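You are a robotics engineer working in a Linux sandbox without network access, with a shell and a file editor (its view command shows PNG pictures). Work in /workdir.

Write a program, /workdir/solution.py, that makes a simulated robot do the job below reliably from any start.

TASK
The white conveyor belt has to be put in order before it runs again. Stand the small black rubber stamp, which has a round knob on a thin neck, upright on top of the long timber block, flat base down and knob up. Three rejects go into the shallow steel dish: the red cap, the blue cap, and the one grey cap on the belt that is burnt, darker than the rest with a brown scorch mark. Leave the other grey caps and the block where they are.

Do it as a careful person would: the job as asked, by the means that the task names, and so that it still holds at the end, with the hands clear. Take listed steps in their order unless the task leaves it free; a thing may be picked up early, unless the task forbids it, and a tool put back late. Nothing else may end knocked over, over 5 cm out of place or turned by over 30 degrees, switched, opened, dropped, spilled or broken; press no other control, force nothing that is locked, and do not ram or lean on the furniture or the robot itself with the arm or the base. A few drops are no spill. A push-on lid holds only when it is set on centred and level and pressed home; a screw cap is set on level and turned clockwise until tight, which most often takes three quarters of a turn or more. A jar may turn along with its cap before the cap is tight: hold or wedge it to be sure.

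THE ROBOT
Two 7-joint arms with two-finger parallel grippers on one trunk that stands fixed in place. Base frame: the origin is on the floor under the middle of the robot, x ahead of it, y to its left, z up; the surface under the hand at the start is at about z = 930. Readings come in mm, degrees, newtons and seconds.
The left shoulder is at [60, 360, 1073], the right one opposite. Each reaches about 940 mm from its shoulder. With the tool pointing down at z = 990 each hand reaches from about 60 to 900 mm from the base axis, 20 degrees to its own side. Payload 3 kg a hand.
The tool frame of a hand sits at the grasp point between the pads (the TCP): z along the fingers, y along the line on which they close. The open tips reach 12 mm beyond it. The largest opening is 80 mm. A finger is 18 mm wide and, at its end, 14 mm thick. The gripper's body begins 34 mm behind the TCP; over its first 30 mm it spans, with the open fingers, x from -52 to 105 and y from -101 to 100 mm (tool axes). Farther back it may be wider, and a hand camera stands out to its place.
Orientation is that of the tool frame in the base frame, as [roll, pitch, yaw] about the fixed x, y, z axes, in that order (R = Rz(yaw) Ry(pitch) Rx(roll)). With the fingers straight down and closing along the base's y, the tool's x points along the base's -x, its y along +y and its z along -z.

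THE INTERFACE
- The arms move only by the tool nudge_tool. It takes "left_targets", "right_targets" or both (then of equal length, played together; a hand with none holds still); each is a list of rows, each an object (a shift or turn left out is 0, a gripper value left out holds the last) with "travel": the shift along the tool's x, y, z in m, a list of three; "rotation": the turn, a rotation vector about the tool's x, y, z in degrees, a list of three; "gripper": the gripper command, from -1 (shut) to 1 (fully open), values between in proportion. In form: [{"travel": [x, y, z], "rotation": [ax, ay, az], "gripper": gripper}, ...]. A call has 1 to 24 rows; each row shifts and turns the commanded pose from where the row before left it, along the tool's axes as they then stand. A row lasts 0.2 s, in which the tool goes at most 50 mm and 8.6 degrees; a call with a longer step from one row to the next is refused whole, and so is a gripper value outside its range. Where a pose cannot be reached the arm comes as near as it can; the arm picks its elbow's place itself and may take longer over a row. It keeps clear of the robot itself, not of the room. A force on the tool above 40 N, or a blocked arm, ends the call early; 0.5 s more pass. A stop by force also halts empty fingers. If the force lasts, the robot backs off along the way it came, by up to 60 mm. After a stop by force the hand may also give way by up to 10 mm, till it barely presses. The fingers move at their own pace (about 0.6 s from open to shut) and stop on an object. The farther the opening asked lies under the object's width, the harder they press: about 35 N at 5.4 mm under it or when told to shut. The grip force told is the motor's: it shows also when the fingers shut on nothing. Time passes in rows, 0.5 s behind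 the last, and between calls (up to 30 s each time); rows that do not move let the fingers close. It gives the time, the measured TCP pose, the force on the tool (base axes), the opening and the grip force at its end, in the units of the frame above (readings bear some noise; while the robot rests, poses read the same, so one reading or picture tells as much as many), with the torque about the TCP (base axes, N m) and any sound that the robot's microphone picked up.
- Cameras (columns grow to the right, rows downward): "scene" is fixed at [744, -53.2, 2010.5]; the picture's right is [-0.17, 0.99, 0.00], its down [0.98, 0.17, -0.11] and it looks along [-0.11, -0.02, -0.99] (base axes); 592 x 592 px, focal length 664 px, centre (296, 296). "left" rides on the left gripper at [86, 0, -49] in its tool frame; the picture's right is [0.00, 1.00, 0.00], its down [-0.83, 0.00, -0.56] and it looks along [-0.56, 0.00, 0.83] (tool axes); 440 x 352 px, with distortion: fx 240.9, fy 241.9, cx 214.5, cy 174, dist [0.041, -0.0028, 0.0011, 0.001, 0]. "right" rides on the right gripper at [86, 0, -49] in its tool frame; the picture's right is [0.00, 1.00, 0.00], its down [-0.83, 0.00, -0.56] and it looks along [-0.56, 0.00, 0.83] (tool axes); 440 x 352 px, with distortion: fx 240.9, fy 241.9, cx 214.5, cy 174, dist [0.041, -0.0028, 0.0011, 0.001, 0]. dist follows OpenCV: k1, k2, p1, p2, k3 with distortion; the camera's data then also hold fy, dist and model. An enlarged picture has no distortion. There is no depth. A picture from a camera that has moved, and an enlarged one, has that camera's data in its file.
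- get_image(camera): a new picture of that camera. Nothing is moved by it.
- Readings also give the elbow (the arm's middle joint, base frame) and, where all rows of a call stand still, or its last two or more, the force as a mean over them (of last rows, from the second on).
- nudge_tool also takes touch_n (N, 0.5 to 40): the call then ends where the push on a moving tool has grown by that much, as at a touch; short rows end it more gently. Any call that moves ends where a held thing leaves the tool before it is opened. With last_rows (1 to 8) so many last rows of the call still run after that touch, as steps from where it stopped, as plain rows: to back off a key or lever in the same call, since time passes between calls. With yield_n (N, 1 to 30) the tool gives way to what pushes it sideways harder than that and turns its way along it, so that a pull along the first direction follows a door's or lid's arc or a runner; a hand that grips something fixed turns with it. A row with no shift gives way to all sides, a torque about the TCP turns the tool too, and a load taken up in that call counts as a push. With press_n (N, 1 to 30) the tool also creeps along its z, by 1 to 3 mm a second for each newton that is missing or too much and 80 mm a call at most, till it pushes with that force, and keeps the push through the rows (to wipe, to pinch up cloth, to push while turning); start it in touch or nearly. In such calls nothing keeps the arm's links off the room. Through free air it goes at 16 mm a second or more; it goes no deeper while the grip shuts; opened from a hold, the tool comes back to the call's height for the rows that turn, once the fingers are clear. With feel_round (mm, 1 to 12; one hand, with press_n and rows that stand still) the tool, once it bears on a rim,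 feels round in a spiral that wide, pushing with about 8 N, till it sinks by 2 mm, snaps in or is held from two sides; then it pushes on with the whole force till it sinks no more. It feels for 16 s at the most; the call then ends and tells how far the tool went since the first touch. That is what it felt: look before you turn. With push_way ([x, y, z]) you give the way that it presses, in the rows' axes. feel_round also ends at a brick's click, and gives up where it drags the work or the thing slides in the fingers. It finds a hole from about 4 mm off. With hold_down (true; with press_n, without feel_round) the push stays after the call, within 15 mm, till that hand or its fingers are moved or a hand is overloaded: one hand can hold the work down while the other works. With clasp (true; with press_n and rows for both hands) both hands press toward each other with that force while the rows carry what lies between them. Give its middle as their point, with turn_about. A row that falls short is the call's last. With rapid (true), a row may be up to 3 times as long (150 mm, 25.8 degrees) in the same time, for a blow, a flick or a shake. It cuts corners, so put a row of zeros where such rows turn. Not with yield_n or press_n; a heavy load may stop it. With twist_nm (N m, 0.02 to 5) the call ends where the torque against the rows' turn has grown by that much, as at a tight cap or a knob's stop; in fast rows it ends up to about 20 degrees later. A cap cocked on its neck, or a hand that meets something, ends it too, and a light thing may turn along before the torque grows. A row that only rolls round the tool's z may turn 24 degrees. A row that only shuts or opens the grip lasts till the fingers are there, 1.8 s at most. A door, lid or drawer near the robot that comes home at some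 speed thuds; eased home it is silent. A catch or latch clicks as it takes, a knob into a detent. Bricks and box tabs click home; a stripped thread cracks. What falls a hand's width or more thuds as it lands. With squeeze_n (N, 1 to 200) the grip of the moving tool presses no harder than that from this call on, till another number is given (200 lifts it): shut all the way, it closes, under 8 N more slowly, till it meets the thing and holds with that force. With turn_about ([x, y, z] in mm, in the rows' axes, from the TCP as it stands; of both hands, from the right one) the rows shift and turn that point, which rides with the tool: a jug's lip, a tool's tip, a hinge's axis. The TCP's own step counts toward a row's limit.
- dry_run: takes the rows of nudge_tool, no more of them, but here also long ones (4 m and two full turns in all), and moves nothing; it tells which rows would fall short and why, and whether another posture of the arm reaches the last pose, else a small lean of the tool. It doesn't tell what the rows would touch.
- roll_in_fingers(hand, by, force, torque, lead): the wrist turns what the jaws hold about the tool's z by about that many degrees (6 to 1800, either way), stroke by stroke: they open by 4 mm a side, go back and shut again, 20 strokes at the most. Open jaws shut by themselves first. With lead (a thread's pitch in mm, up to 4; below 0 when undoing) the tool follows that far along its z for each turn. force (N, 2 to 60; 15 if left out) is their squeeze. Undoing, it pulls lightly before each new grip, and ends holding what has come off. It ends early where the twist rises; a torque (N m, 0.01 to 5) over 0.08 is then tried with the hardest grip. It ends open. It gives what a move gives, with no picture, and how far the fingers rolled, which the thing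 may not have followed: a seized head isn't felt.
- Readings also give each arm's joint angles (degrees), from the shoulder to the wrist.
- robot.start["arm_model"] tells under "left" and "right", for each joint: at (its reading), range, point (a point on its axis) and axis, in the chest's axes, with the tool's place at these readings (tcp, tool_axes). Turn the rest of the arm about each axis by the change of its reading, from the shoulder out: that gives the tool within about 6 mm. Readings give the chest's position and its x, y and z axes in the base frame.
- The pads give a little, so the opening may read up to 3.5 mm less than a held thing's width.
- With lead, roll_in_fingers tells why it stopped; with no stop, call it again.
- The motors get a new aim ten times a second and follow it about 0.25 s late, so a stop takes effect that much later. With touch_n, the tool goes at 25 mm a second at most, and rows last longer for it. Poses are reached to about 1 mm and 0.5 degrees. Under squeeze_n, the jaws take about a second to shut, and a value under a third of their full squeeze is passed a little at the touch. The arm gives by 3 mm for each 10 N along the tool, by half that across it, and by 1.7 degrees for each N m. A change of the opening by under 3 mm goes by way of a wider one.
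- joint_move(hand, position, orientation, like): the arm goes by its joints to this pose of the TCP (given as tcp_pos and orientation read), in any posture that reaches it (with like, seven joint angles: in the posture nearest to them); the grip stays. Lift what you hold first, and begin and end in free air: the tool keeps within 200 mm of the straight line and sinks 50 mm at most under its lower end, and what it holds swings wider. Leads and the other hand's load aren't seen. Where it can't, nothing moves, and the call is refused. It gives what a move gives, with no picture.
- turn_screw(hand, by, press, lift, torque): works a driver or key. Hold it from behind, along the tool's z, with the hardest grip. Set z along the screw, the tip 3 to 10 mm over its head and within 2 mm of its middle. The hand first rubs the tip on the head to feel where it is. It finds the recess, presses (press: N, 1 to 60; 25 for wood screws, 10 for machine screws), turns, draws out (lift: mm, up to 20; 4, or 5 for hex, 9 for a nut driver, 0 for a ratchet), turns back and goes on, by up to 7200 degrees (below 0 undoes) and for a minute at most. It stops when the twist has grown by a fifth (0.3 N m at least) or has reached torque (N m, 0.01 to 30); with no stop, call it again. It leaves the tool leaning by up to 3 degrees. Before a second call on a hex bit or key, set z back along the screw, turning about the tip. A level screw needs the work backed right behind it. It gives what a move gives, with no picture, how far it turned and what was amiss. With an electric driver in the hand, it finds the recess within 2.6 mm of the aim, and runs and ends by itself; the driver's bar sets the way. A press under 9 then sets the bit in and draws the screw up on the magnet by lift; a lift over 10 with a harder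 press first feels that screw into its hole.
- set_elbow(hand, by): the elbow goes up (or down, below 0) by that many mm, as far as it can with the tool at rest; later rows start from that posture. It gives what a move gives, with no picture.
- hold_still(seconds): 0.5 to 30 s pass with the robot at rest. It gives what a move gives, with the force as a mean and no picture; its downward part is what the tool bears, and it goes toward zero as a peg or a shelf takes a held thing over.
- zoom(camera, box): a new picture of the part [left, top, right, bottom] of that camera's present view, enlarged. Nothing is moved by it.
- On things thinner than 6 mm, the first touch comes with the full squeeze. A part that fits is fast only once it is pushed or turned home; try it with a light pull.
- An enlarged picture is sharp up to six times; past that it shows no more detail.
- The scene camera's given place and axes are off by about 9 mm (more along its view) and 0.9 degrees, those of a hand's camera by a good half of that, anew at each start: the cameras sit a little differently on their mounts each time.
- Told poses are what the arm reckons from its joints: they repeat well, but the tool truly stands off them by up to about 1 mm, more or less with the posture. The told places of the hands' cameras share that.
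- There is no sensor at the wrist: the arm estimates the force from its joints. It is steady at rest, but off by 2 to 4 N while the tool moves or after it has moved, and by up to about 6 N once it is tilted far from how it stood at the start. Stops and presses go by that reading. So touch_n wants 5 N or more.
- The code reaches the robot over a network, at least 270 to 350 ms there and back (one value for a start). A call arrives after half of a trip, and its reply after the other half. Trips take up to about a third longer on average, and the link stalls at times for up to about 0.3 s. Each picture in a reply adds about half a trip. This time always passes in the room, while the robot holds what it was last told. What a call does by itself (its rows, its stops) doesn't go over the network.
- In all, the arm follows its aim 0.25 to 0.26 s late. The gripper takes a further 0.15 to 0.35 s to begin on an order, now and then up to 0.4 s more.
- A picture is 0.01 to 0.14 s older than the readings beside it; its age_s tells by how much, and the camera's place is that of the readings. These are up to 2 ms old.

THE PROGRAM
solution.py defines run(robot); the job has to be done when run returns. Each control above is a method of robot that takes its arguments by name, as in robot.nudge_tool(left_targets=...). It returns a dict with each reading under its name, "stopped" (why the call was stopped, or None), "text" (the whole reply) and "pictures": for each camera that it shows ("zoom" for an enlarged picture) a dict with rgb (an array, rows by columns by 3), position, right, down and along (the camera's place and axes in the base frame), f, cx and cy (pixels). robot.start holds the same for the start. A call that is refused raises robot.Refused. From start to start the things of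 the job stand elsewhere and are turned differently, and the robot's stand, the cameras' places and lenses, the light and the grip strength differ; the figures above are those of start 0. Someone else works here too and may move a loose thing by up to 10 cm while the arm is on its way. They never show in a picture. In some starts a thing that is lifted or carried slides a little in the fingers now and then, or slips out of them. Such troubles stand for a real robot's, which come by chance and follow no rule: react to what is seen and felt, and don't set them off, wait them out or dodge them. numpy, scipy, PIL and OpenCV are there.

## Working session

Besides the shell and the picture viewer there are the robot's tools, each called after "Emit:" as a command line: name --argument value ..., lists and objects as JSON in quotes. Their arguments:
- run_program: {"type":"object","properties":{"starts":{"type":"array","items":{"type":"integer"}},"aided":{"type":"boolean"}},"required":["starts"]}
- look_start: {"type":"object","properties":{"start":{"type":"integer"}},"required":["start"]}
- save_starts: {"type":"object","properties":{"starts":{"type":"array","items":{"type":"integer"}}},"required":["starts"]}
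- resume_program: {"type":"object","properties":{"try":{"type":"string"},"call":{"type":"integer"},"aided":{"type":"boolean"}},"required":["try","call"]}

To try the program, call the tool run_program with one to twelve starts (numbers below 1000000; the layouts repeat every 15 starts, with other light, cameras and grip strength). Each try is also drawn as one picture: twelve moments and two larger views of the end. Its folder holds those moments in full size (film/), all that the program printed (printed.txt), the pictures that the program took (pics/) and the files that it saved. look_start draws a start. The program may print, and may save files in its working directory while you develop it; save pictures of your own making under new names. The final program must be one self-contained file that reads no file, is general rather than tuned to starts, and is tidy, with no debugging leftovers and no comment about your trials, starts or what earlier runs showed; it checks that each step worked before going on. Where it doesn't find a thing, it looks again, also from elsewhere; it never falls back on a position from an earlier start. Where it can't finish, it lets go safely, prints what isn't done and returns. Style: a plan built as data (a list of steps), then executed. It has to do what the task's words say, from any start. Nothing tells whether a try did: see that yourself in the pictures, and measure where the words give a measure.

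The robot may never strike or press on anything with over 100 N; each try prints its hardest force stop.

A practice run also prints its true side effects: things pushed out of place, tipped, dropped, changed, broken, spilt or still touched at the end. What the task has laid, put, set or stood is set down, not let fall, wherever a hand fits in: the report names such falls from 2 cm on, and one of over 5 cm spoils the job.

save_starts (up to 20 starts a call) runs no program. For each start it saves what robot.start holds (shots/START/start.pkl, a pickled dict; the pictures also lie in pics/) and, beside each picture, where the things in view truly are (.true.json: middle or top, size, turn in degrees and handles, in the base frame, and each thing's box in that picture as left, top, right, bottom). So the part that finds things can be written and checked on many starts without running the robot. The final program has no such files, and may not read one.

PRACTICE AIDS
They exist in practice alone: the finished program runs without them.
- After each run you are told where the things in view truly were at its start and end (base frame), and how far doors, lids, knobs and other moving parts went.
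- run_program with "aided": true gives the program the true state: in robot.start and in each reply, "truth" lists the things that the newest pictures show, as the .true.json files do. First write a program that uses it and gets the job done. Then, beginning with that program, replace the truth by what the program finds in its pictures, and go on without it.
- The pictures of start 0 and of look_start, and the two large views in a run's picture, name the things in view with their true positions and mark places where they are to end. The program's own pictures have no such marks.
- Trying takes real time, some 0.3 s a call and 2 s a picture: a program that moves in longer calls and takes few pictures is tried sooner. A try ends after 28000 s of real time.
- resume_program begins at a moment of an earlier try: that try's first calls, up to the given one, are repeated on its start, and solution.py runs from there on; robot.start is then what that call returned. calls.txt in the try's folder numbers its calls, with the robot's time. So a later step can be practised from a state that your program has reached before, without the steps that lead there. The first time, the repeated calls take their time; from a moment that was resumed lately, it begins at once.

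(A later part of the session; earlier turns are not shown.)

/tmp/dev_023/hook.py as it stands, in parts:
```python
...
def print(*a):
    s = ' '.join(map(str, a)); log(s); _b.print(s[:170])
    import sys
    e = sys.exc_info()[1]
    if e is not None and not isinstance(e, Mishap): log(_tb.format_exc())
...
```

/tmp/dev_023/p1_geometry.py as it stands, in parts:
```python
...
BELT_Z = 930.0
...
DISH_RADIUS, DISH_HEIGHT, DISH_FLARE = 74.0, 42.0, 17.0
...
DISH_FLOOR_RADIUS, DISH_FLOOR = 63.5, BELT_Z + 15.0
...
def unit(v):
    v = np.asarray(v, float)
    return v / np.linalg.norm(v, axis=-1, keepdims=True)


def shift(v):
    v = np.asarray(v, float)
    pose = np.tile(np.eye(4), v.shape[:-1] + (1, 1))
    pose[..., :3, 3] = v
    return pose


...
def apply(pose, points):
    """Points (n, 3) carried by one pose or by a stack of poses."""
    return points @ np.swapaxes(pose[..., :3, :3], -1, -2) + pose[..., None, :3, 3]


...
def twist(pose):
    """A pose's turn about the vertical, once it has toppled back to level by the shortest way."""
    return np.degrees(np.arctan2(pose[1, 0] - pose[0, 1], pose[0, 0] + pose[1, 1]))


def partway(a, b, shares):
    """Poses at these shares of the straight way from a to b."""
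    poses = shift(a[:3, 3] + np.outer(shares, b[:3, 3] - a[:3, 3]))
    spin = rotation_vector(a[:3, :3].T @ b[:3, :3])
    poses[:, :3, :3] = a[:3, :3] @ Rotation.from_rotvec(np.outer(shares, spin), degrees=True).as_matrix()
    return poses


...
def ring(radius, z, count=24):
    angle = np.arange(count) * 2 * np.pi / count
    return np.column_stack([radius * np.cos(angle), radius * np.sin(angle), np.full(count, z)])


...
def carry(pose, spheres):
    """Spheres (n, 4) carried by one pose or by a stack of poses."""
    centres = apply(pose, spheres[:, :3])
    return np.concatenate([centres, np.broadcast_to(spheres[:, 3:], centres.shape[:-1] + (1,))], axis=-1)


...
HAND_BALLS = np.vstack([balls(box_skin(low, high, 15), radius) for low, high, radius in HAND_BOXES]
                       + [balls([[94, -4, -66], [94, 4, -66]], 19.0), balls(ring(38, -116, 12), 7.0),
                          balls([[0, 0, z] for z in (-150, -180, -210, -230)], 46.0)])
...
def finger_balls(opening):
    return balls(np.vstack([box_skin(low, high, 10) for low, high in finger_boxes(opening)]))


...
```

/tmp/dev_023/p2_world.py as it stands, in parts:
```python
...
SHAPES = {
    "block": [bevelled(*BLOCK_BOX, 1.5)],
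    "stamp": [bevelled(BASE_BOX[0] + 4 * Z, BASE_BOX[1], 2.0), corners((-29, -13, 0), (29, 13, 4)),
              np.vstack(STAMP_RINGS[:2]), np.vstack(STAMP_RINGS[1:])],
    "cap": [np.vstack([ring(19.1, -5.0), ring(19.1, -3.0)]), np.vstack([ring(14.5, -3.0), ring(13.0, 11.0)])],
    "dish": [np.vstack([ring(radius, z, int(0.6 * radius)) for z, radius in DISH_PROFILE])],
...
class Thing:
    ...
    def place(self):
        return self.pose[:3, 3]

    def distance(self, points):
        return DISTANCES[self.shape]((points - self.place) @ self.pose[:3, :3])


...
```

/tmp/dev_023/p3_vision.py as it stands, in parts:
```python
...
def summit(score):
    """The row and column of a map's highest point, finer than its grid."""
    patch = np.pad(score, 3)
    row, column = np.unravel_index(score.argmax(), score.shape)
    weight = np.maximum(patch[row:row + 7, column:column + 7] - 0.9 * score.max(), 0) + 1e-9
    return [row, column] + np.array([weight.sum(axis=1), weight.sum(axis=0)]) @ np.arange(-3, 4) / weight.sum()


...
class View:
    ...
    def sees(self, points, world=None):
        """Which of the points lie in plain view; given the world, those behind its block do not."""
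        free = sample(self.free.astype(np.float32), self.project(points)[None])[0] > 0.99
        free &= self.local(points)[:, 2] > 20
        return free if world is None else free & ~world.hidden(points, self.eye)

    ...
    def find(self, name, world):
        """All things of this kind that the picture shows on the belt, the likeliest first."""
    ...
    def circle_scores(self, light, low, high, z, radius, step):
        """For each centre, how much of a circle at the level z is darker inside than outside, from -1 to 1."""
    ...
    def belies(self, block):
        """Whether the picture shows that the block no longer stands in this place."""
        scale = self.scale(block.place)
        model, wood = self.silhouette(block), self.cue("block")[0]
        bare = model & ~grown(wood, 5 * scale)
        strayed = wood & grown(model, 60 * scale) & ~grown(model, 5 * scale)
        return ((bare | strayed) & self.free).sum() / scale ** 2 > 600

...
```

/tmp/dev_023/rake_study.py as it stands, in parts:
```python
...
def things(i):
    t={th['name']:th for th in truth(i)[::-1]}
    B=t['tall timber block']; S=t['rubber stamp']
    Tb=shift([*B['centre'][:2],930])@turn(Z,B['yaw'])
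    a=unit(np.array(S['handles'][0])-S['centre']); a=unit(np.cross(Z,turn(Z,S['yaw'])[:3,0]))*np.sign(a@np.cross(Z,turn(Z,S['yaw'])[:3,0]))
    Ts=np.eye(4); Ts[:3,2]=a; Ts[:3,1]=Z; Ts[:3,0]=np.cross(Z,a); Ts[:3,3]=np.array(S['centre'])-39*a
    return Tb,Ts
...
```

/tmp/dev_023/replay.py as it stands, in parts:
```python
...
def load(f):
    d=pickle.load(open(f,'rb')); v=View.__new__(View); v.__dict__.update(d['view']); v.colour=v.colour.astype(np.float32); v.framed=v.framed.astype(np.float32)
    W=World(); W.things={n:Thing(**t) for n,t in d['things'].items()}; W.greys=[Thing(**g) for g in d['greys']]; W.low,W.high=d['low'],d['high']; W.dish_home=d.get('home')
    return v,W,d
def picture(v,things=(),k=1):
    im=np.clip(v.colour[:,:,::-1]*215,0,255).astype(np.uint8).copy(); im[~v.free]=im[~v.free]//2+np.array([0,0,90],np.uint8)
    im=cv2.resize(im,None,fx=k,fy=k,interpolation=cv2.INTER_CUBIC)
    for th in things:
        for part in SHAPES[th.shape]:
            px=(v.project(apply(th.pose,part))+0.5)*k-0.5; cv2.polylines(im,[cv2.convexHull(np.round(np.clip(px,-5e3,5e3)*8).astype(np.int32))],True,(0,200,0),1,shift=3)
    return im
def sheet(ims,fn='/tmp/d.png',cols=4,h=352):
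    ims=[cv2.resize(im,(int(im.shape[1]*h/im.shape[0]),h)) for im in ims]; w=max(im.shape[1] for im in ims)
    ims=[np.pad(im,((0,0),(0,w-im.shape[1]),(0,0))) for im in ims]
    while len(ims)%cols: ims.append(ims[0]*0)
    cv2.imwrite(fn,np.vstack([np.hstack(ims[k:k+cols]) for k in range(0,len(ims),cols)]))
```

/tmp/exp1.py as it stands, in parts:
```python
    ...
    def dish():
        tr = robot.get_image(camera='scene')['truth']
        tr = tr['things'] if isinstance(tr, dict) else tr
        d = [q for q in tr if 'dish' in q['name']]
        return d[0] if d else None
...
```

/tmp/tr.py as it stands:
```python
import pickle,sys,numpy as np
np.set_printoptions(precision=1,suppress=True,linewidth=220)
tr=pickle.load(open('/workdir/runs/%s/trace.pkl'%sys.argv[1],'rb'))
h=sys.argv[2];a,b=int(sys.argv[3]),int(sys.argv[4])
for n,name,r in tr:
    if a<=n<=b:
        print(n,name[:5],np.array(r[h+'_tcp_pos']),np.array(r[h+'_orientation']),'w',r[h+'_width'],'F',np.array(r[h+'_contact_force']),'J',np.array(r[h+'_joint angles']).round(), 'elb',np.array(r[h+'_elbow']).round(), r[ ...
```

View /tmp/d.png

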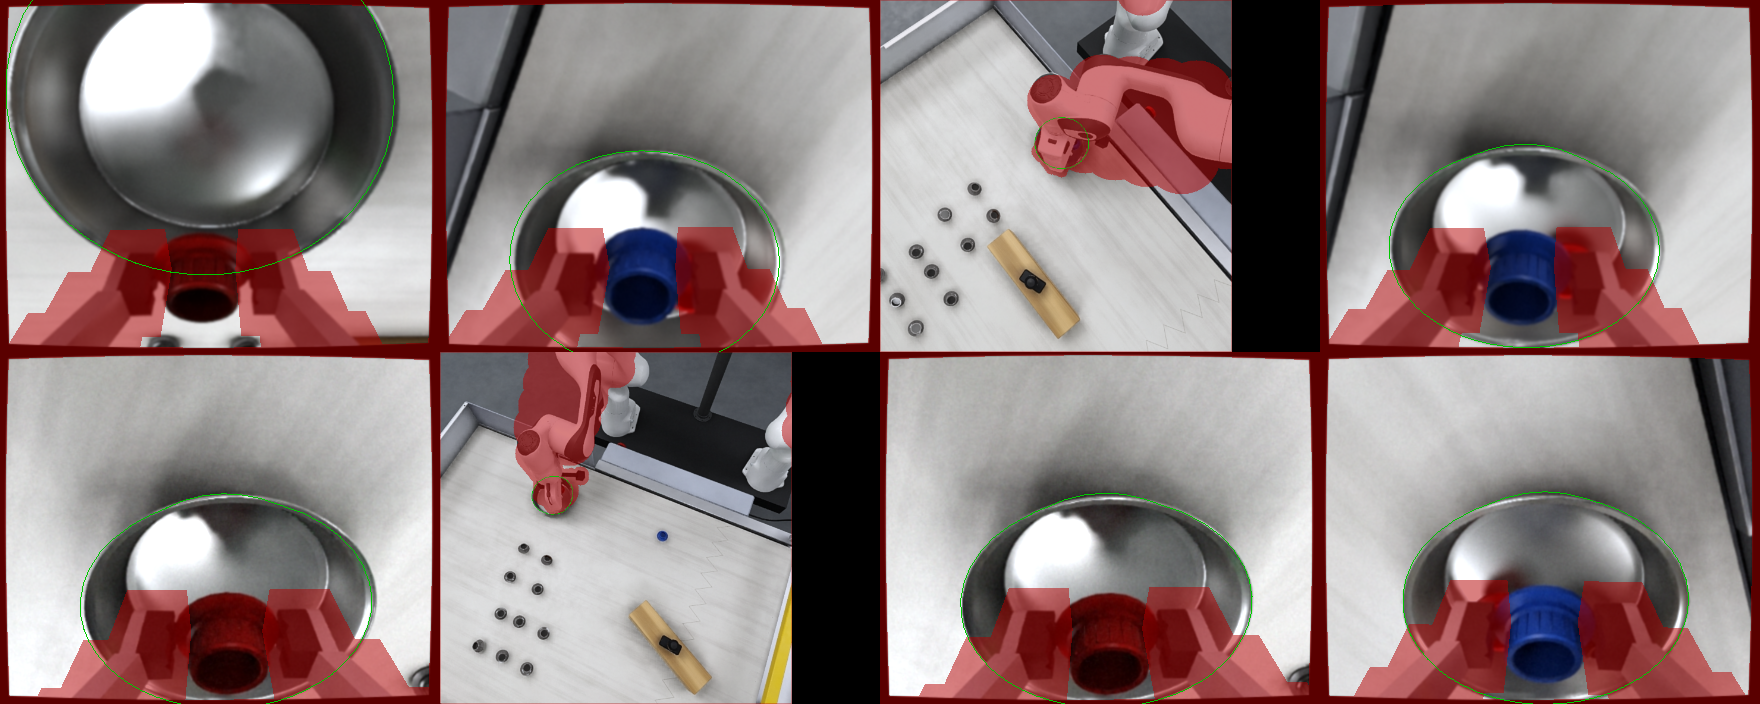

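```bash
cd /workdir/dev; cat > /tmp/a.py <<'E'
from replay import *
import os
rows=[]
for f in sorted(glob.glob('/workdir/runs/02[0-3]_start*/view*.pkl')):
    d=pickle.load(open(f,'rb'))
    if not d['load'] or 'cap' not in d['load']['name'] or d['view']['camera']=='scene': continue
    if '023_start43' in f and 300<d['n']<800: continue
    v,W,d=load(f)
    light,low=v.colour.mean(axis=2),W.low-60
    a=v.circle_scores(light, low, W.high, BELT_Z + DISH_HEIGHT - 1, DISH_RADIUS, 2.0); b=-v.circle_scores(light, low, W.high, DISH_FLOOR, DISH_FLOOR_RADIUS, 2.0)
    s=(a+b)/2; p=low+2*summit(s); dish=W.things['dish']
    i,j=np.round((dish.place[:2]-low)/2).astype(int)
    slant=np.degrees(np.arccos(unit(v.eye-dish.place-[0,0,30])[2]))
    print(f[14:-4], 'max %.2f off %.0f'%(s.max(),np.linalg.norm(p-dish.place[:2])),'rim %.2f floor %.2f'%(a[i-2:i+3,j-2:j+3].max(),b[i-2:i+3,j-2:j+3].max()),'slant %.0f'%slant,'h %.0f'%(v.eye[2]-930), 'seen %.2f'%v.sees(dish.place+ring(74,41)).mean())
    rows.append(f)
pickle.dump(rows,open('/tmp/hover_views.pkl','wb'))
E
./py /tmp/a.py
```

```text
020_start100/view097 max 0.54 off 1 rim 0.60 floor 0.54 slant 22 h 172 seen 0.79
020_start100/view120 max 0.52 off 2 rim 0.28 floor 0.82 slant 42 h 164 seen 0.83
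020_start100/view142 max 0.36 off 3 rim 0.40 floor 0.41 slant 41 h 170 seen 0.75
020_start50/view247 max 0.54 off 3 rim 0.34 floor 0.78 slant 41 h 166 seen 0.79
020_start50/view266 max 0.54 off 3 rim 0.58 floor 0.53 slant 21 h 167 seen 0.75
020_start50/view285 max 0.35 off 2 rim 0.47 floor 0.38 slant 40 h 166 seen 0.75
020_start55/view060 max 0.58 off 1 rim 0.64 floor 0.60 slant 22 h 174 seen 0.79
020_start55/view083 max 0.52 off 3 rim 0.29 floor 0.81 slant 43 h 162 seen 0.83
020_start55/view105 max 0.40 off 2 rim 0.46 floor 0.52 slant 44 h 164 seen 0.83
020_start58/view152 max 0.54 off 1 rim 0.58 floor 0.59 slant 19 h 165 seen 0.71
020_start58/view171 max 0.54 off 2 rim 0.45 floor 0.81 slant 39 h 166 seen 0.75
020_start58/view193 max 0.36 off 3 rim 0.43 floor 0.44 slant 40 h 174 seen 0.75
020_start61/view308 max 0.44 off 1 rim 0.56 floor 0.34 slant 24 h 160 seen 0.79
020_start61/view329 max 0.45 off 2 rim 0.48 floor 0.48 slant 39 h 172 seen 0.75
020_start61/view351 max 0.76 off 1 rim 0.74 floor 0.89 slant 17 h 181 seen 0.96
020_start65/view183 max 0.50 off 2 rim 0.61 floor 0.43 slant 22 h 165 seen 0.79
020_start65/view202 max 0.35 off 1 rim 0.33 floor 0.45 slant 37 h 176 seen 0.71
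020_start65/view222 max 0.34 off 1 rim 0.48 floor 0.33 slant 42 h 164 seen 0.75
020_start70/view275 max 0.54 off 6 rim 0.24 floor 0.85 slant 42 h 176 seen 0.75
020_start70/view297 max 0.53 off 2 rim 0.58 floor 0.61 slant 27 h 168 seen 0.79
020_start70/view319 max 0.49 off 3 rim 0.59 floor 0.44 slant 26 h 158 seen 0.71
020_start76/view249 max 0.39 off 15 rim 0.52 floor 0.28 slant 26 h 155 seen 0.71
020_start76/view294 max 0.46 off 3 rim 0.33 floor 0.62 slant 38 h 177 seen 0.67
020_start76/view313 max 0.40 off 2 rim 0.44 floor 0.43 slant 45 h 155 seen 0.83
020_start80/view142 max 0.35 off 0 rim 0.33 floor 0.45 slant 36 h 184 seen 0.67
020_start80/view149 max 0.58 off 1 rim 0.64 floor 0.76 slant 58 h 184 seen 1.00
020_start80/view174 max 0.57 off 1 rim 0.61 floor 0.58 slant 21 h 172 seen 0.79
020_start80/view213 max 0.44 off 1 rim 0.49 floor 0.44 slant 32 h 195 seen 0.67
020_start95/view1000 max 0.16 off 728 rim 0.00 floor 0.00 slant 51 h 376 seen 0.00
020_start95/view1065 max 0.24 off 4 rim 0.30 floor 0.20 slant 32 h 188 seen 0.62
020_start95/view1073 max 0.26 off 4 rim 0.54 floor 0.11 slant 11 h 305 seen 1.00
020_start95/view1078 max 0.30 off 4 rim 0.59 floor 0.08 slant 12 h 306 seen 1.00
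020_start95/view1087 max 0.21 off 5 rim 0.36 floor 0.08 slant 14 h 340 seen 0.71
020_start95/view1090 max 0.26 off 6 rim 0.58 floor 0.01 slant 25 h 403 seen 1.00
020_start95/view1093 max 0.18 off 347 rim -0.03 floor 0.21 slant 43 h 383 seen 0.75
020_start95/view1096 max 0.19 off 481 rim 0.03 floor 0.02 slant 41 h 407 seen 0.12
020_start95/view1099 max 0.15 off 384 rim 0.00 floor 0.00 slant 51 h 376 seen 0.00
020_start95/view1164 max 0.24 off 3 rim 0.30 floor 0.19 slant 34 h 190 seen 0.67
020_start95/view1171 max 0.35 off 7 rim 0.55 floor 0.12 slant 10 h 303 seen 1.00
020_start95/view1179 max 0.33 off 5 rim 0.59 floor 0.19 slant 10 h 302 seen 1.00
020_start95/view1188 max 0.21 off 2 rim 0.46 floor -0.01 slant 18 h 338 seen 0.79
020_start95/view1191 max 0.50 off 0 rim 0.22 floor 0.91 slant 20 h 400 seen 1.00
020_start95/view1224 max 0.16 off 20 rim 0.14 floor 0.01 slant 28 h 157 seen 0.75
020_start95/view1279 max 0.26 off 13 rim 0.15 floor -0.01 slant 35 h 179 seen 0.71
020_start95/view1286 max 0.24 off 4 rim 0.49 floor 0.09 slant 11 h 306 seen 0.96
020_start95/view1291 max 0.30 off 6 rim 0.55 floor 0.09 slant 12 h 306 seen 1.00
020_start95/view1300 max 0.20 off 7 rim 0.36 floor 0.08 slant 14 h 341 seen 0.71
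020_start95/view1303 max 0.25 off 6 rim 0.56 floor -0.00 slant 25 h 403 seen 1.00
020_start95/view1306 max 0.20 off 21 rim 0.04 floor 0.24 slant 43 h 383 seen 0.96
020_start95/view1309 max 0.20 off 481 rim 0.02 floor 0.00 slant 41 h 407 seen 0.04
020_start95/view1312 max 0.16 off 728 rim 0.00 floor 0.00 slant 51 h 375 seen 0.00
020_start95/view1407 max 0.22 off 2 rim 0.29 floor 0.24 slant 38 h 180 seen 0.75
020_start95/view1415 max 0.32 off 8 rim 0.55 floor 0.08 slant 10 h 303 seen 1.00
020_start95/view1423 max 0.33 off 12 rim 0.52 floor -0.02 slant 10 h 302 seen 1.00
020_start95/view1432 max 0.20 off 12 rim 0.24 floor 0.05 slant 20 h 338 seen 0.92
020_start95/view1435 max 0.44 off 0 rim 0.56 floor 0.49 slant 18 h 401 seen 1.00
020_start95/view967 max 0.15 off 169 rim 0.17 floor -0.04 slant 20 h 167 seen 0.71
020_start95/view974 max 0.27 off 4 rim 0.55 floor 0.13 slant 11 h 306 seen 1.00
020_start95/view979 max 0.31 off 3 rim 0.58 floor 0.08 slant 12 h 307 seen 1.00
020_start95/view988 max 0.21 off 5 rim 0.37 floor 0.08 slant 14 h 340 seen 0.71
020_start95/view991 max 0.26 off 6 rim 0.57 floor 0.01 slant 25 h 404 seen 1.00
020_start95/view994 max 0.18 off 19 rim -0.03 floor 0.21 slant 43 h 383 seen 0.71
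020_start95/view997 max 0.20 off 480 rim 0.03 floor 0.03 slant 41 h 406 seen 0.12
023_start31/view165 max 0.29 off 4 rim 0.45 floor 0.23 slant 46 h 144 seen 0.75
023_start31/view186 max 0.31 off 1 rim 0.35 floor 0.34 slant 36 h 122 seen 0.67
023_start31/view212 max 0.36 off 2 rim 0.41 floor 0.34 slant 40 h 155 seen 0.54
023_start35/view139 max 0.28 off 7 rim 0.33 floor 0.24 slant 47 h 131 seen 0.54
023_start35/view182 max 0.27 off 5 rim 0.34 floor 0.26 slant 47 h 131 seen 0.54
023_start35/view203 max 0.33 off 0 rim 0.29 floor 0.41 slant 30 h 120 seen 0.46
023_start35/view224 max 0.34 off 1 rim 0.34 floor 0.45 slant 52 h 121 seen 0.67
023_start43/view240 max 0.46 off 3 rim 0.34 floor 0.59 slant 29 h 128 seen 0.62
023_start43/view260 max 0.22 off 9 rim 0.30 floor 0.06 slant 40 h 150 seen 0.50
023_start43/view299 max 0.29 off 7 rim 0.30 floor 0.31 slant 46 h 140 seen 0.67
023_start43/view804 max 0.30 off 6 rim 0.31 floor 0.30 slant 45 h 140 seen 0.67
023_start43/view843 max 0.30 off 7 rim 0.30 floor 0.30 slant 46 h 139 seen 0.67
023_start43/view880 max 0.24 off 1 rim 0.15 floor 0.40 slant 34 h 114 seen 0.46
023_start43/view909 max 0.24 off 2 rim 0.38 floor 0.22 slant 46 h 134 seen 0.54
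023_start46/view308 max 0.32 off 4 rim 0.33 floor 0.33 slant 50 h 126 seen 0.67
023_start46/view331 max 0.25 off 5 rim 0.47 floor 0.07 slant 46 h 137 seen 0.67
023_start46/view351 max 0.47 off 2 rim 0.41 floor 0.64 slant 17 h 147 seen 0.58
023_start50/view159 max 0.35 off 3 rim 0.38 floor 0.33 slant 52 h 122 seen 0.67
023_start50/view180 max 0.36 off 3 rim 0.35 floor 0.38 slant 30 h 123 seen 0.50
023_start50/view201 max 0.32 off 5 rim 0.42 floor 0.38 slant 52 h 122 seen 0.67
023_start80/view240 max 0.29 off 2 rim 0.44 floor 0.21 slant 45 h 140 seen 0.67
023_start80/view261 max 0.43 off 2 rim 0.45 floor 0.45 slant 29 h 129 seen 0.58
023_start80/view282 max 0.35 off 1 rim 0.39 floor 0.39 slant 50 h 129 seen 0.67
023_start85/view169 max 0.35 off 2 rim 0.44 floor 0.28 slant 29 h 128 seen 0.58
023_start85/view194 max 0.34 off 1 rim 0.32 floor 0.41 slant 58 h 106 seen 0.75
023_start85/view218 max 0.35 off 1 rim 0.35 floor 0.37 slant 50 h 129 seen 0.67
```

```bash
cd /workdir/dev; cat > /tmp/a.py <<'E'
from replay import *
ims=[]
for f in sorted(glob.glob('/workdir/runs/023_start46/view*.pkl')):
    d=pickle.load(open(f,'rb'))
    if d['view']['camera']!='scene' or d['n']<46 or d['n']>250: continue
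    v,W,d=load(f)
    if v.focal[0]>900: continue
    b=v.find('block',W)
    print(d['n'],W.things['block'].place,twist(W.things['block'].pose).round(),b and (b[0].place,twist(b[0].pose).round()),v.belies(W.things['block']), W.things['stamp'].place)
    ims.append(picture(v,[W.things['block']]))
sheet(ims,h=400)
E
./py /tmp/a.py; grep "stroke\|spot stamp" /workdir/runs/023_start46/log.txt | cut -c1-120 | head -30
```

```text
125 [923.  174.1 930. ] 41.0 (array([962.9, 205. , 930. ]), np.float64(38.0)) True [742.3 -79.3 945. ]
163 [923.  174.1 930. ] 41.0 (array([962.8, 205. , 930. ]), np.float64(38.0)) True [707.4 -44.1 945. ]
194 [923.  174.1 930. ] 41.0 (array([962.8, 205. , 930. ]), np.float64(38.0)) True [742.7 -78.4 945. ]
227 [923.  174.1 930. ] 41.0 [] True [671.1 198.7 945. ]
243 [923.  174.1 930. ] 41.0 (array([962.8, 205. , 930. ]), np.float64(38.0)) True [570.   0. 945.]
47: stroke left None None 37s
47: stroke left way [-200. -207.] cost 11.9 slack 2 [226 288 116  88  43  15  92  33   2 -10] 47s
47: stroke right None None 45s
89:   spot stamp right [957 130 945] lyin 0.94
92: stroke left way [-213. -211.] cost 11.7 slack 4 [225 300 116  88  43  15  95  29   2   0] 13s
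92: stroke left way [-217. -214.] cost 14.0 slack 4 [225 305 122  88  58  15 103  29   2   0] 11s
92: stroke right None None 13s
125:   spot stamp scene [908 -23 945] lyin 1.00
125: stroke right way [-203.  -24.] cost 1.5 slack 30 [-173  204 -195   94    6    5  106   30    9    1] 19s
125: stroke right way [-193.  -29.] cost 2.1 slack 10 [-171  195 -169   99    0    5  120   36    9   -1] 11s
125: stroke left way [-144. -157.] cost 2.8 slack 9 [227 213 194  91  72   9 235 -20   9  -8] 11s
133: stroke right way [-201.  -23.] cost 1.2 slack 21 [-173  202 -192   94    4    5  122   29    9    9] 9s
133: stroke right way [-199.  -23.] cost 1.2 slack 25 [-173  200 -187   94    5    5  113   31    9   10] 10s
133: stroke left way [-143. -160.] cost 2.7 slack 10 [228 214 194  97  67   5 235 -30   8  -1] 12s
163:   spot stamp scene [872  23 945] lyin 0.99
163: stroke left way [-115. -108.] cost 1.4 slack 10 [223 158 194  85  21   5 233 -17   9  -7] 9s
163: stroke left way [-128. -100.] cost 1.4 slack 10 [218 163 200  90  27   5 236 -25   9 -10] 9s
163: stroke right way [-177.  -26.] cost 1.6 slack 10 [-172  179 -177   99    2    5  113   36    9  -10] 9s
194:   spot stamp scene [760 -19 945] lyin 1.00
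199:   spot stamp left [757 -17 945] lyin 0.95
214:   spot stamp left [671 200 945] lyin 0.85
218:   spot stamp left [671 199 945] lyin 1.00
248:   spot stamp left [572  -3 945] lyin 0.99
255:   spot stamp left [572  -1 945] lyin 0.98
271:   spot stamp left -
275:   spot stamp left [ 937  188 1020] stan 0.97
366:   spot stamp scene [ 940  189 1020] stan 0.95
```

View /tmp/d.png

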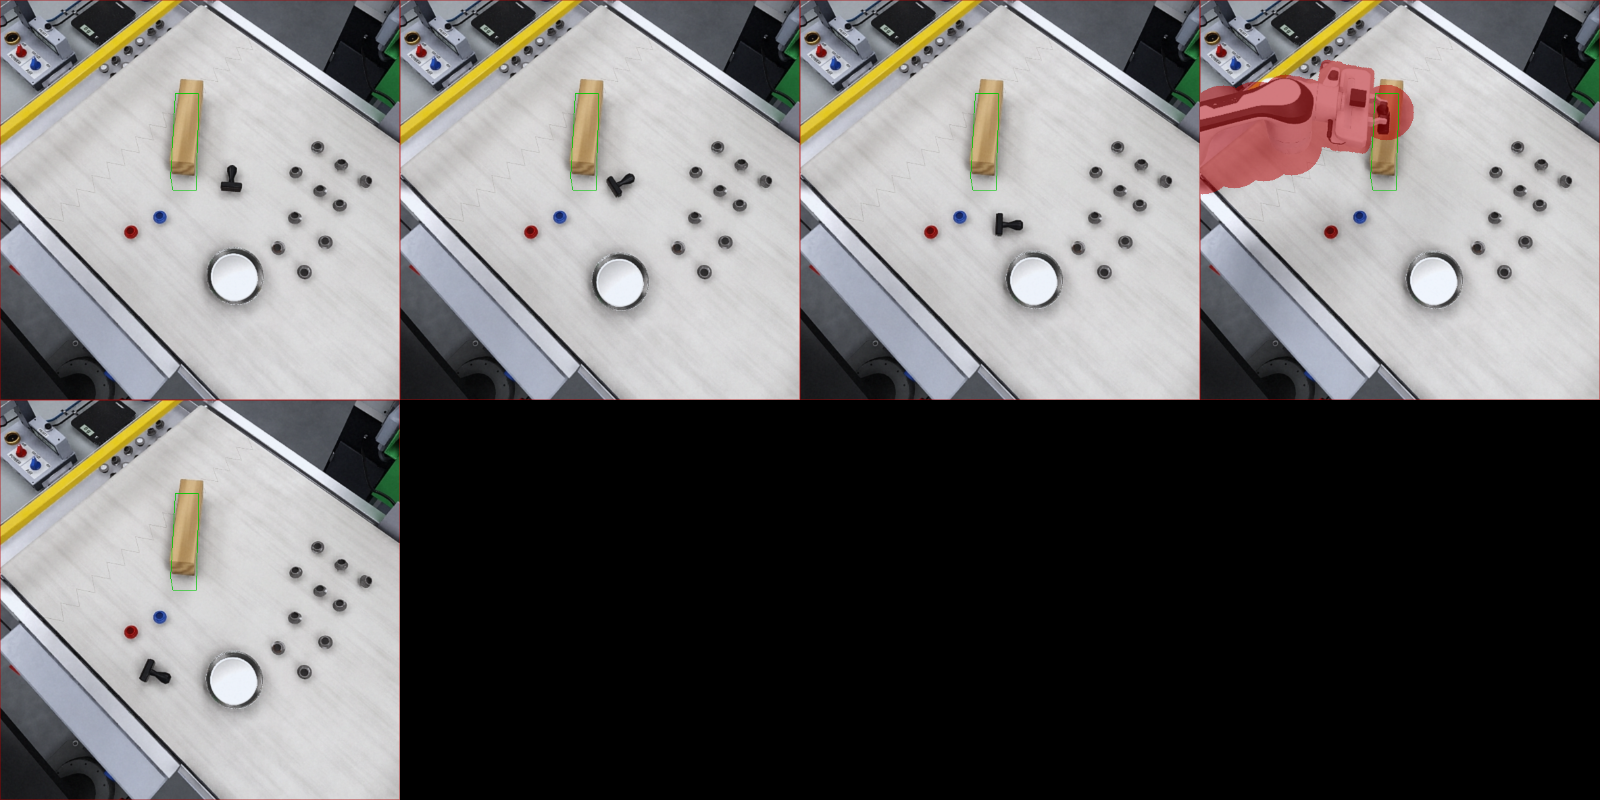

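```bash
cd /workdir/dev; ./py /tmp/tr.py 023_start46 left 70 118 | cut -c1-200; cat > /tmp/a.py <<'E'
from replay import *
ims=[]
for f in sorted(glob.glob('/workdir/runs/023_start46/view*.pkl')):
    d=pickle.load(open(f,'rb'))
    if d['n']<44 or d['n']>125: continue
    v,W,d=load(f)
    b=v.find('block',W)
    print(d['n'],v.camera,b and (b[0].place,twist(b[0].pose).round()))
    ims.append(picture(v,[W.things['block']]))
sheet(ims,h=300,cols=5)
E
./py /tmp/a.py
```

```text
70 joint [ 612.   329.4 1299.1] [169.6  -9.7 124.7] w 30.5 F [ 0.  -0.1  0. ] J [ 11.  -0.  -3.  86. -14.  93. -48.] elb [ 141.  348. 1389.] None
71 joint [ 567.  -181.5 1182.6] [159.9 -31.5  67.6] w 30.5 F [-1.7 -0.8 -1.3] J [ 64.  37. -13.  56. -29.  86. -63.] elb [ 189.  140. 1277.] None
72 nudge [ 584.8 -205.6 1083.2] [159.9 -31.5  67.6] w 30.5 F [1.7 0.4 0.8] J [ 62.  44. -12.  57. -29.  78. -58.] elb [ 205.  121. 1242.] None
74 nudge [ 642.1 -169.7  993.7] [160.2 -31.2  67. ] w 30.5 F [-0.3  0.5  0.4] J [ 57.  48. -12.  64. -30.  66. -58.] elb [ 232.  127. 1224.] None
75 nudge [ 658.  -159.3  969.8] [160.  -31.7  67.1] w 30.5 F [ 0.8 -0.1  1.9] J [ 56.  50. -12.  64. -30.  64. -57.] elb [ 241.  127. 1213.] None
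76 nudge [ 657.7 -159.9  970.3] [159.7 -31.7  67.5] w 5.1 F [ 0.7 -0.3 -0.2] J [ 56.  50. -12.  64. -30.  64. -57.] elb [ 241.  127. 1213.] None
77 nudge [ 656.5 -159.2  999.8] [160.3 -31.5  67.3] w 5.1 F [ 0.8 -0.5 -2.9] J [ 56.  49. -12.  62. -30.  67. -59.] elb [ 239.  130. 1221.] None
79 nudge [ 755.9  -65.5 1059.5] [-179.2   57.6  134.1] w 5.1 F [ 4.3 -0.5 -2.8] J [  7.  38.  34.  93.  32.  -2. -54.] elb [ 302.  283. 1278.] None
80 nudge [ 874.6   57.9 1057.9] [-178.7   56.8  135.6] w 0.0 F [3.4 0.  0.5] J [ -0.  48.  30.  74.  29.  14. -59.] elb [ 343.  319. 1231.] stopped in row 8 (left hand): the held thing left the tool; 
81 nudge [ 872.7   55.  1059.9] [-179.    56.9  135.2] w 20.0 F [ 3.6 -1.6 -0.5] J [ -0.  48.  31.  74.  29.  14. -59.] elb [ 342.  319. 1232.] None
82 nudge [ 855.7   73.2 1075.9] [-179.    57.   135.1] w 20.0 F [ 3.4 -1.6 -0.8] J [ -5.  43.  34.  81.  31.  13. -62.] elb [ 328.  337. 1258.] None
83 nudge [ 832.6   97.5 1097.2] [-179.    57.   135.2] w 20.0 F [ 3.  -1.2 -1.4] J [-11.  37.  38.  89.  34.  13. -65.] elb [ 306.  357. 1288.] None
84 nudge [ 832.4   97.5 1222.7] [-178.9   56.7  135.2] w 20.0 F [ 2.1 -1.8 -0.3] J [ -7.  29.  31.  80.  28.  26. -51.] elb [ 278.  343. 1315.] None
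85 joint [ 670.5  371.5 1291.5] [174.9  24.7 144.9] w 20.0 F [ 1.2 -1.8 -1.7] J [-21.  -4.  16.  98.  14.  64. -42.] elb [ 121.  359. 1394.] None
86 joint [ 329.7  539.8 1320.2] [180.   0. 180.] w 20.0 F [-0.8  0.3  0.4] J [-33. -37.  -0. 116.  -0. 101. -33.] elb [ -46.  292. 1375.] None
87 joint [ 329.8  540.2 1320.3] [180.    0.1 180. ] w 20.0 F [-0.2 -0.7 -0.3] J [-33. -37.  -0. 116.  -0. 101. -33.] elb [ -46.  292. 1375.] None
88 joint [ 329.6  539.6 1319.9] [180.    0.1 180. ] w 20.0 F [ 0.6 -0.5 -0.4] J [-33. -37.  -0. 117.  -0. 101. -33.] elb [ -46.  292. 1374.] None
91 nudge [ 329.9  539.8 1320.3] [180.   0. 180.] w 20.0 F [0.2 0.7 0.3] J [-33. -37.  -0. 116.  -0. 101. -33.] elb [ -46.  292. 1374.] None
93 nudge [ 329.8  539.8 1320.3] [180.   0. 180.] w 30.0 F [ 0.8  0.9 -0.9] J [-33. -37.  -0. 116.  -0. 101. -33.] elb [ -46.  292. 1374.] None
94 nudge [ 330.1  539.8 1320.2] [180.   0. 180.] w 30.0 F [ 1.4  0.7 -1. ] J [-33. -37.  -0. 116.  -0. 101. -33.] elb [ -46.  292. 1374.] None
95 joint [ 329.9  539.8 1320.1] [-179.9    0.   179.9] w 30.0 F [ 0.4  1.2 -1.5] J [-33. -37.  -0. 116.  -0. 101. -33.] elb [ -46.  292. 1374.] None
96 joint [ 329.8  539.8 1320.3] [180.   0. 180.] w 30.0 F [ 2.   0.9 -0.3] J [-33. -37.  -0. 116.  -0. 101. -33.] elb [ -46.  292. 1374.] None
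97 joint [ 634.   408.1 1306.9] [167.7  -6.3 124.9] w 30.0 F [-0.3 -0.8 -0.9] J [  1.   1.  -2.  85. -12.  87. -56.] elb [ 146.  361. 1388.] None
98 joint [ 735.1  -39.2 1182.8] [160.6 -28.   66.1] w 30.0 F [-0.1  2.4 -0.8] J [ 43.  38. -10.  54. -25.  74. -79.] elb [ 261.  193. 1270.] None
99 nudge [ 735.6  -40.5 1085.8] [161.  -28.   65.4] w 30.0 F [-0.1 -1.   1.1] J [ 43.  38.  -9.  69. -28.  62. -73.] elb [ 258.  195. 1273.] None
101 nudge [792.7  -9.4 995.9] [160.5 -27.8  65.6] w 30.0 F [-0.8 -1.2  0.5] J [ 37.  48.  -9.  64. -27.  54. -74.] elb [ 299.  194. 1221.] None
102 nudge [807.   -0.7 970.1] [160.5 -28.1  66.1] w 30.0 F [ 0.2 -1.1  0.1] J [ 36.  52. -10.  61. -27.  53. -74.] elb [ 310.  194. 1202.] None
103 nudge [807.   -1.7 970.7] [160.  -28.2  65.9] w 3.0 F [ 0.6 -2.6  2.3] J [ 36.  52. -10.  62. -28.  52. -73.] elb [ 309.  194. 1203.] None
104 nudge [806.4   0.1 998.8] [161.3 -27.9  66. ] w 3.0 F [ 0.1 -0.7 -4.2] J [ 36.  51.  -9.  59. -26.  56. -75.] elb [ 308.  196. 1208.] None
106 nudge [ 741.3  -71.4 1063.8] [-173.2   59.7  139.1] w 3.0 F [ 4.6 -0.2 -3.7] J [  2.  39.  42.  95.  38.  -5. -62.] elb [ 305.  295. 1279.] None
107 nudge [ 951.7  141.  1063.5] [-174.3   59.4  138.7] w 3.0 F [ 2.6 -0.6 -1.3] J [ -0.  65.  28.  41.  26.  33. -59.] elb [ 377.  324. 1141.] None
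108 nudge [ 953.2  142.6 1027.2] [-173.5   57.5  139.3] w 3.0 F [5.  0.1 0.6] J [  0.  68.  28.  39.  25.  34. -59.] elb [ 381.  320. 1121.] None
109 nudge [ 868.6   59.  1027.8] [-172.8   56.9  139.5] w 3.0 F [ 3.   0.1 -2.7] J [ -3.  50.  34.  75.  32.  14. -64.] elb [ 349.  330. 1222.] None
110 nudge [ 783.8  -22.9 1029. ] [-172.8   56.9  139.6] w 3.0 F [ 4.9  1.6 -3.3] J [ -1.  43.  40.  91.  36.   1. -63.] elb [ 324.  311. 1259.] None
111 nudge [ 738.6  -66.8 1029.5] [-172.8   56.9  139.6] w 3.0 F [ 4.1 -0.7 -2.4] J [  3.  41.  40.  96.  37.  -5. -60.] elb [ 311.  293. 1271.] None
112 nudge [ 744.7  -61.6 1029.8] [-172.7   56.9  139.6] w 3.0 F [ 2.2 -2.1 -2.7] J [  3.  41.  40.  95.  37.  -4. -60.] elb [ 313.  295. 1270.] None
113 nudge [ 745.7  -62.3 1067.5] [-173.6   59.5  138.9] w 3.0 F [ 2.5 -1.2 -5.4] J [  1.  39.  42.  95.  36.  -4. -60.] elb [ 304.  300. 1281.] None
114 nudge [ 740.   -71.4 1063.5] [-173.9   59.8  139.1] w 3.0 F [ 2.1  0.  -2.6] J [  2.  39.  42.  95.  37.  -6. -60.] elb [ 304.  295. 1279.] None
116 nudge [ 698.8 -129.7 1000.1] [160.1 -27.8  24.2] w 3.0 F [ 2.6  1.2 -1.5] J [  36.   38.    3.   84.  -31.   30. -100.] elb [ 267.  205. 1272.] None
117 nudge [ 699.3 -129.3  978.9] [161.  -27.8  24.3] w 3.0 F [ 2.6  0.4 -2.5] J [ 36.  40.   2.  84. -32.  30. -98.] elb [ 271.  200. 1264.] None
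118 nudge [ 699.3 -128.4  971.1] [160.1 -27.8  24.6] w 3.0 F [ 2.5 -0.6 -1.2] J [ 36.  40.   2.  85. -33.  28. -97.] elb [ 273.  200. 1262.] stopped in row 10 (left hand): the force on the tool change
45 scene (array([922.9, 174.1, 930. ]), np.float64(41.0))
46 scene []
47 scene []
52 right []
65 right []
73 left []
89 right (array([961. , 204.2, 930. ]), np.float64(37.0))
92 right []
100 left []
125 scene (array([962.9, 205. , 930. ]), np.float64(38.0))
```

View /tmp/d.png

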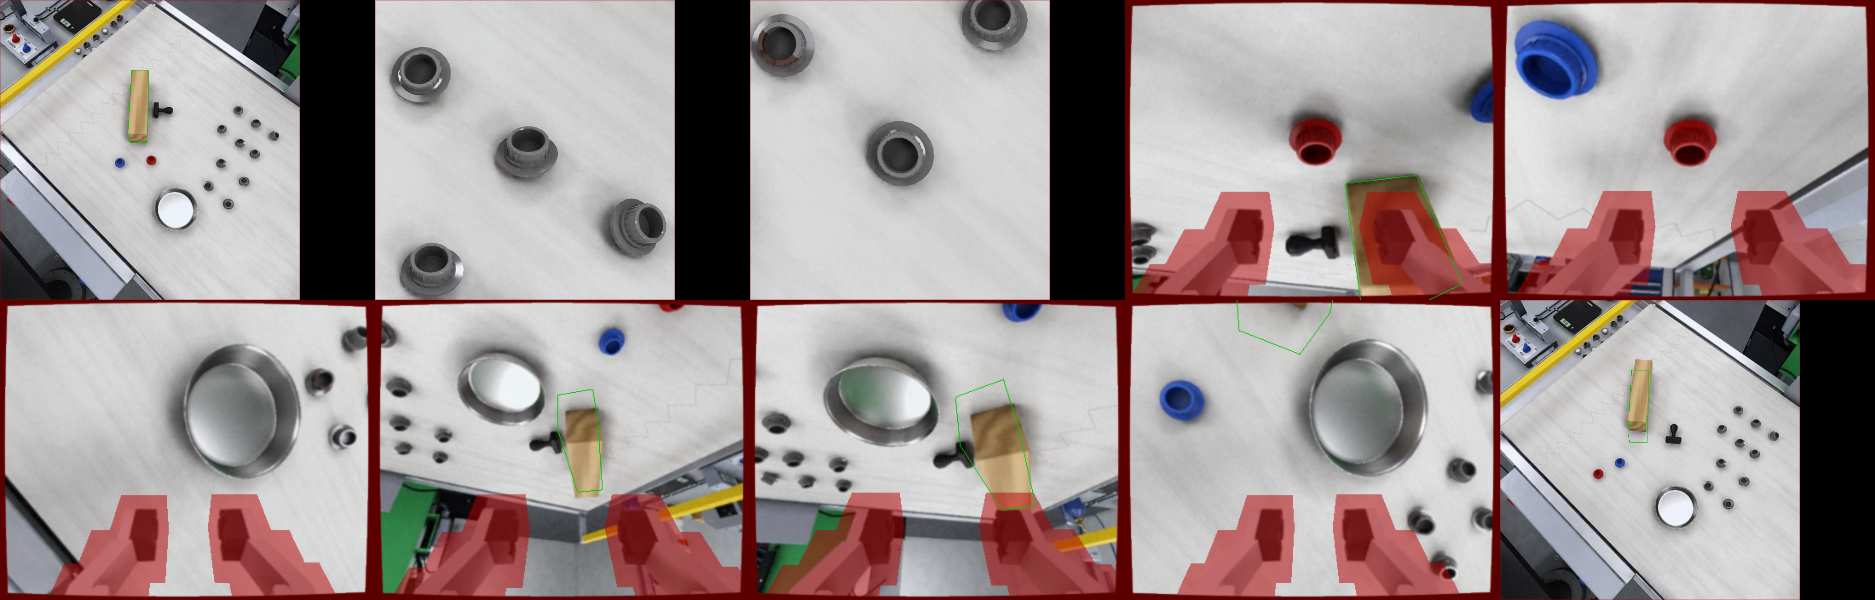

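```bash
cd /workdir/dev; ls /workdir/runs/023_start46/stroke*; cat > /tmp/a.py <<'E'
from replay import *
import sys
def P(r,h):
    p=shift(r[h+'_tcp_pos']); p[:3,:3]=Rotation.from_euler('xyz',r[h+'_orientation'],degrees=True).as_matrix(); return p
run=sys.argv[1]
tr={n:r for n,_,r in pickle.load(open('/workdir/runs/%s/trace.pkl'%run,'rb'))}
d=pickle.load(open('/workdir/runs/%s/stroke%s.pkl'%(run,sys.argv[2]),'rb'))
block=Thing(**d['things']['block']); h=d['hand']
a,b=P(tr[int(sys.argv[3])],h),P(tr[int(sys.argv[4])],h)
for p in partway(a,b,np.linspace(0,1.2,25)):
    dish=block.distance(apply(p@d['hold'],np.vstack(SHAPES['dish'])))
    hb=carry(p,HAND_BALLS); fb=carry(p,finger_balls(3))
    g=block.distance(hb[:,:3])-hb[:,3]
    print(p[:3,3],'dish %.1f hand %.1f fingers %.1f'%(dish.min(),g.min(),block.distance(fb[:,:3]).min()),HAND_BALLS[g.argmin()])
print(np.linalg.inv(block.pose)@b@d['hold']); print(np.linalg.inv(block.pose)@b)
E
./py /tmp/a.py 023_start46 077 79 80
```

```text
/workdir/runs/023_start46/stroke077.pkl
/workdir/runs/023_start46/stroke104.pkl
/workdir/runs/023_start46/stroke141.pkl
/workdir/runs/023_start46/stroke172.pkl
[ 755.9  -65.5 1059.5] dish 69.0 hand 63.1 fingers 124.9 [ 14.  96. -40.   6.]
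[ 761.8  -59.3 1059.4] dish 66.1 hand 57.2 fingers 116.9 [ 14.  96. -40.   6.]
[ 767.8  -53.2 1059.3] dish 63.2 hand 52.0 fingers 108.9 [ 14.  96. -40.   6.]
[ 773.7  -47.  1059.3] dish 60.3 hand 47.7 fingers 101.0 [ 14.  96. -40.   6.]
[ 779.6  -40.8 1059.2] dish 57.4 hand 44.5 fingers 93.3 [ 14.  96. -40.   6.]
[ 785.6  -34.7 1059.1] dish 54.4 hand 42.5 fingers 85.7 [ 14.  96. -40.   6.]
[ 791.5  -28.5 1059. ] dish 51.3 hand 41.9 fingers 78.3 [ 14.  96. -40.   6.]
[ 797.4  -22.3 1058.9] dish 48.4 hand 41.9 fingers 71.2 [ 14.  96. -40.   6.]
[ 803.4  -16.1 1058.9] dish 45.6 hand 41.8 fingers 64.4 [ 14.  96. -40.   6.]
[ 809.3  -10.  1058.8] dish 42.7 hand 41.7 fingers 58.1 [ 14.  96. -40.   6.]
[ 815.2   -3.8 1058.7] dish 39.6 hand 41.4 fingers 52.2 [ 94.   4. -66.  19.]
[ 821.2    2.4 1058.6] dish 36.7 hand 33.2 fingers 46.3 [ 94.   4. -66.  19.]
[ 827.1    8.5 1058.5] dish 33.8 hand 25.2 fingers 41.4 [ 94.   4. -66.  19.]
[ 833.1   14.7 1058.5] dish 30.9 hand 17.3 fingers 37.8 [ 94.   4. -66.  19.]
[ 839.    20.9 1058.4] dish 28.0 hand 9.7 fingers 36.0 [ 94.   4. -66.  19.]
[ 844.9   27.  1058.3] dish 25.2 hand 2.8 fingers 35.5 [ 94.   4. -66.  19.]
[ 850.9   33.2 1058.2] dish 23.0 hand -2.6 fingers 35.0 [ 94.   4. -66.  19.]
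[ 856.8   39.4 1058.1] dish 22.2 hand -4.6 fingers 34.6 [ 94.   4. -66.  19.]
[ 862.7   45.6 1058.1] dish 21.5 hand -4.4 fingers 34.1 [ 94.  -4. -66.  19.]
[ 868.7   51.7 1058. ] dish 20.8 hand -3.6 fingers 33.7 [ 94.  -4. -66.  19.]
[ 874.6   57.9 1057.9] dish 20.0 hand -2.9 fingers 33.2 [ 94.  -4. -66.  19.]
[ 880.5   64.1 1057.8] dish 19.3 hand -2.2 fingers 32.8 [ 94.  -4. -66.  19.]
[ 886.5   70.2 1057.7] dish 18.6 hand -1.5 fingers 32.4 [ 94.  -4. -66.  19.]
[ 892.4   76.4 1057.7] dish 17.8 hand -0.7 fingers 32.0 [ 94.  -4. -66.  19.]
[ 898.3   82.6 1057.6] dish 17.1 hand -0.0 fingers 31.6 [ 94.  -4. -66.  19.]
[[   0.8   -0.5    0.2  -52.5]
 [  -0.2    0.1    1.  -111.5]
 [  -0.6   -0.8   -0.   127.1]
 [   0.     0.     0.     1. ]]
[[  -0.     1.     0.  -113.2]
 [   0.5    0.1   -0.8  -55.2]
 [  -0.8   -0.    -0.5  127.9]
 [   0.     0.     0.     1. ]]
```

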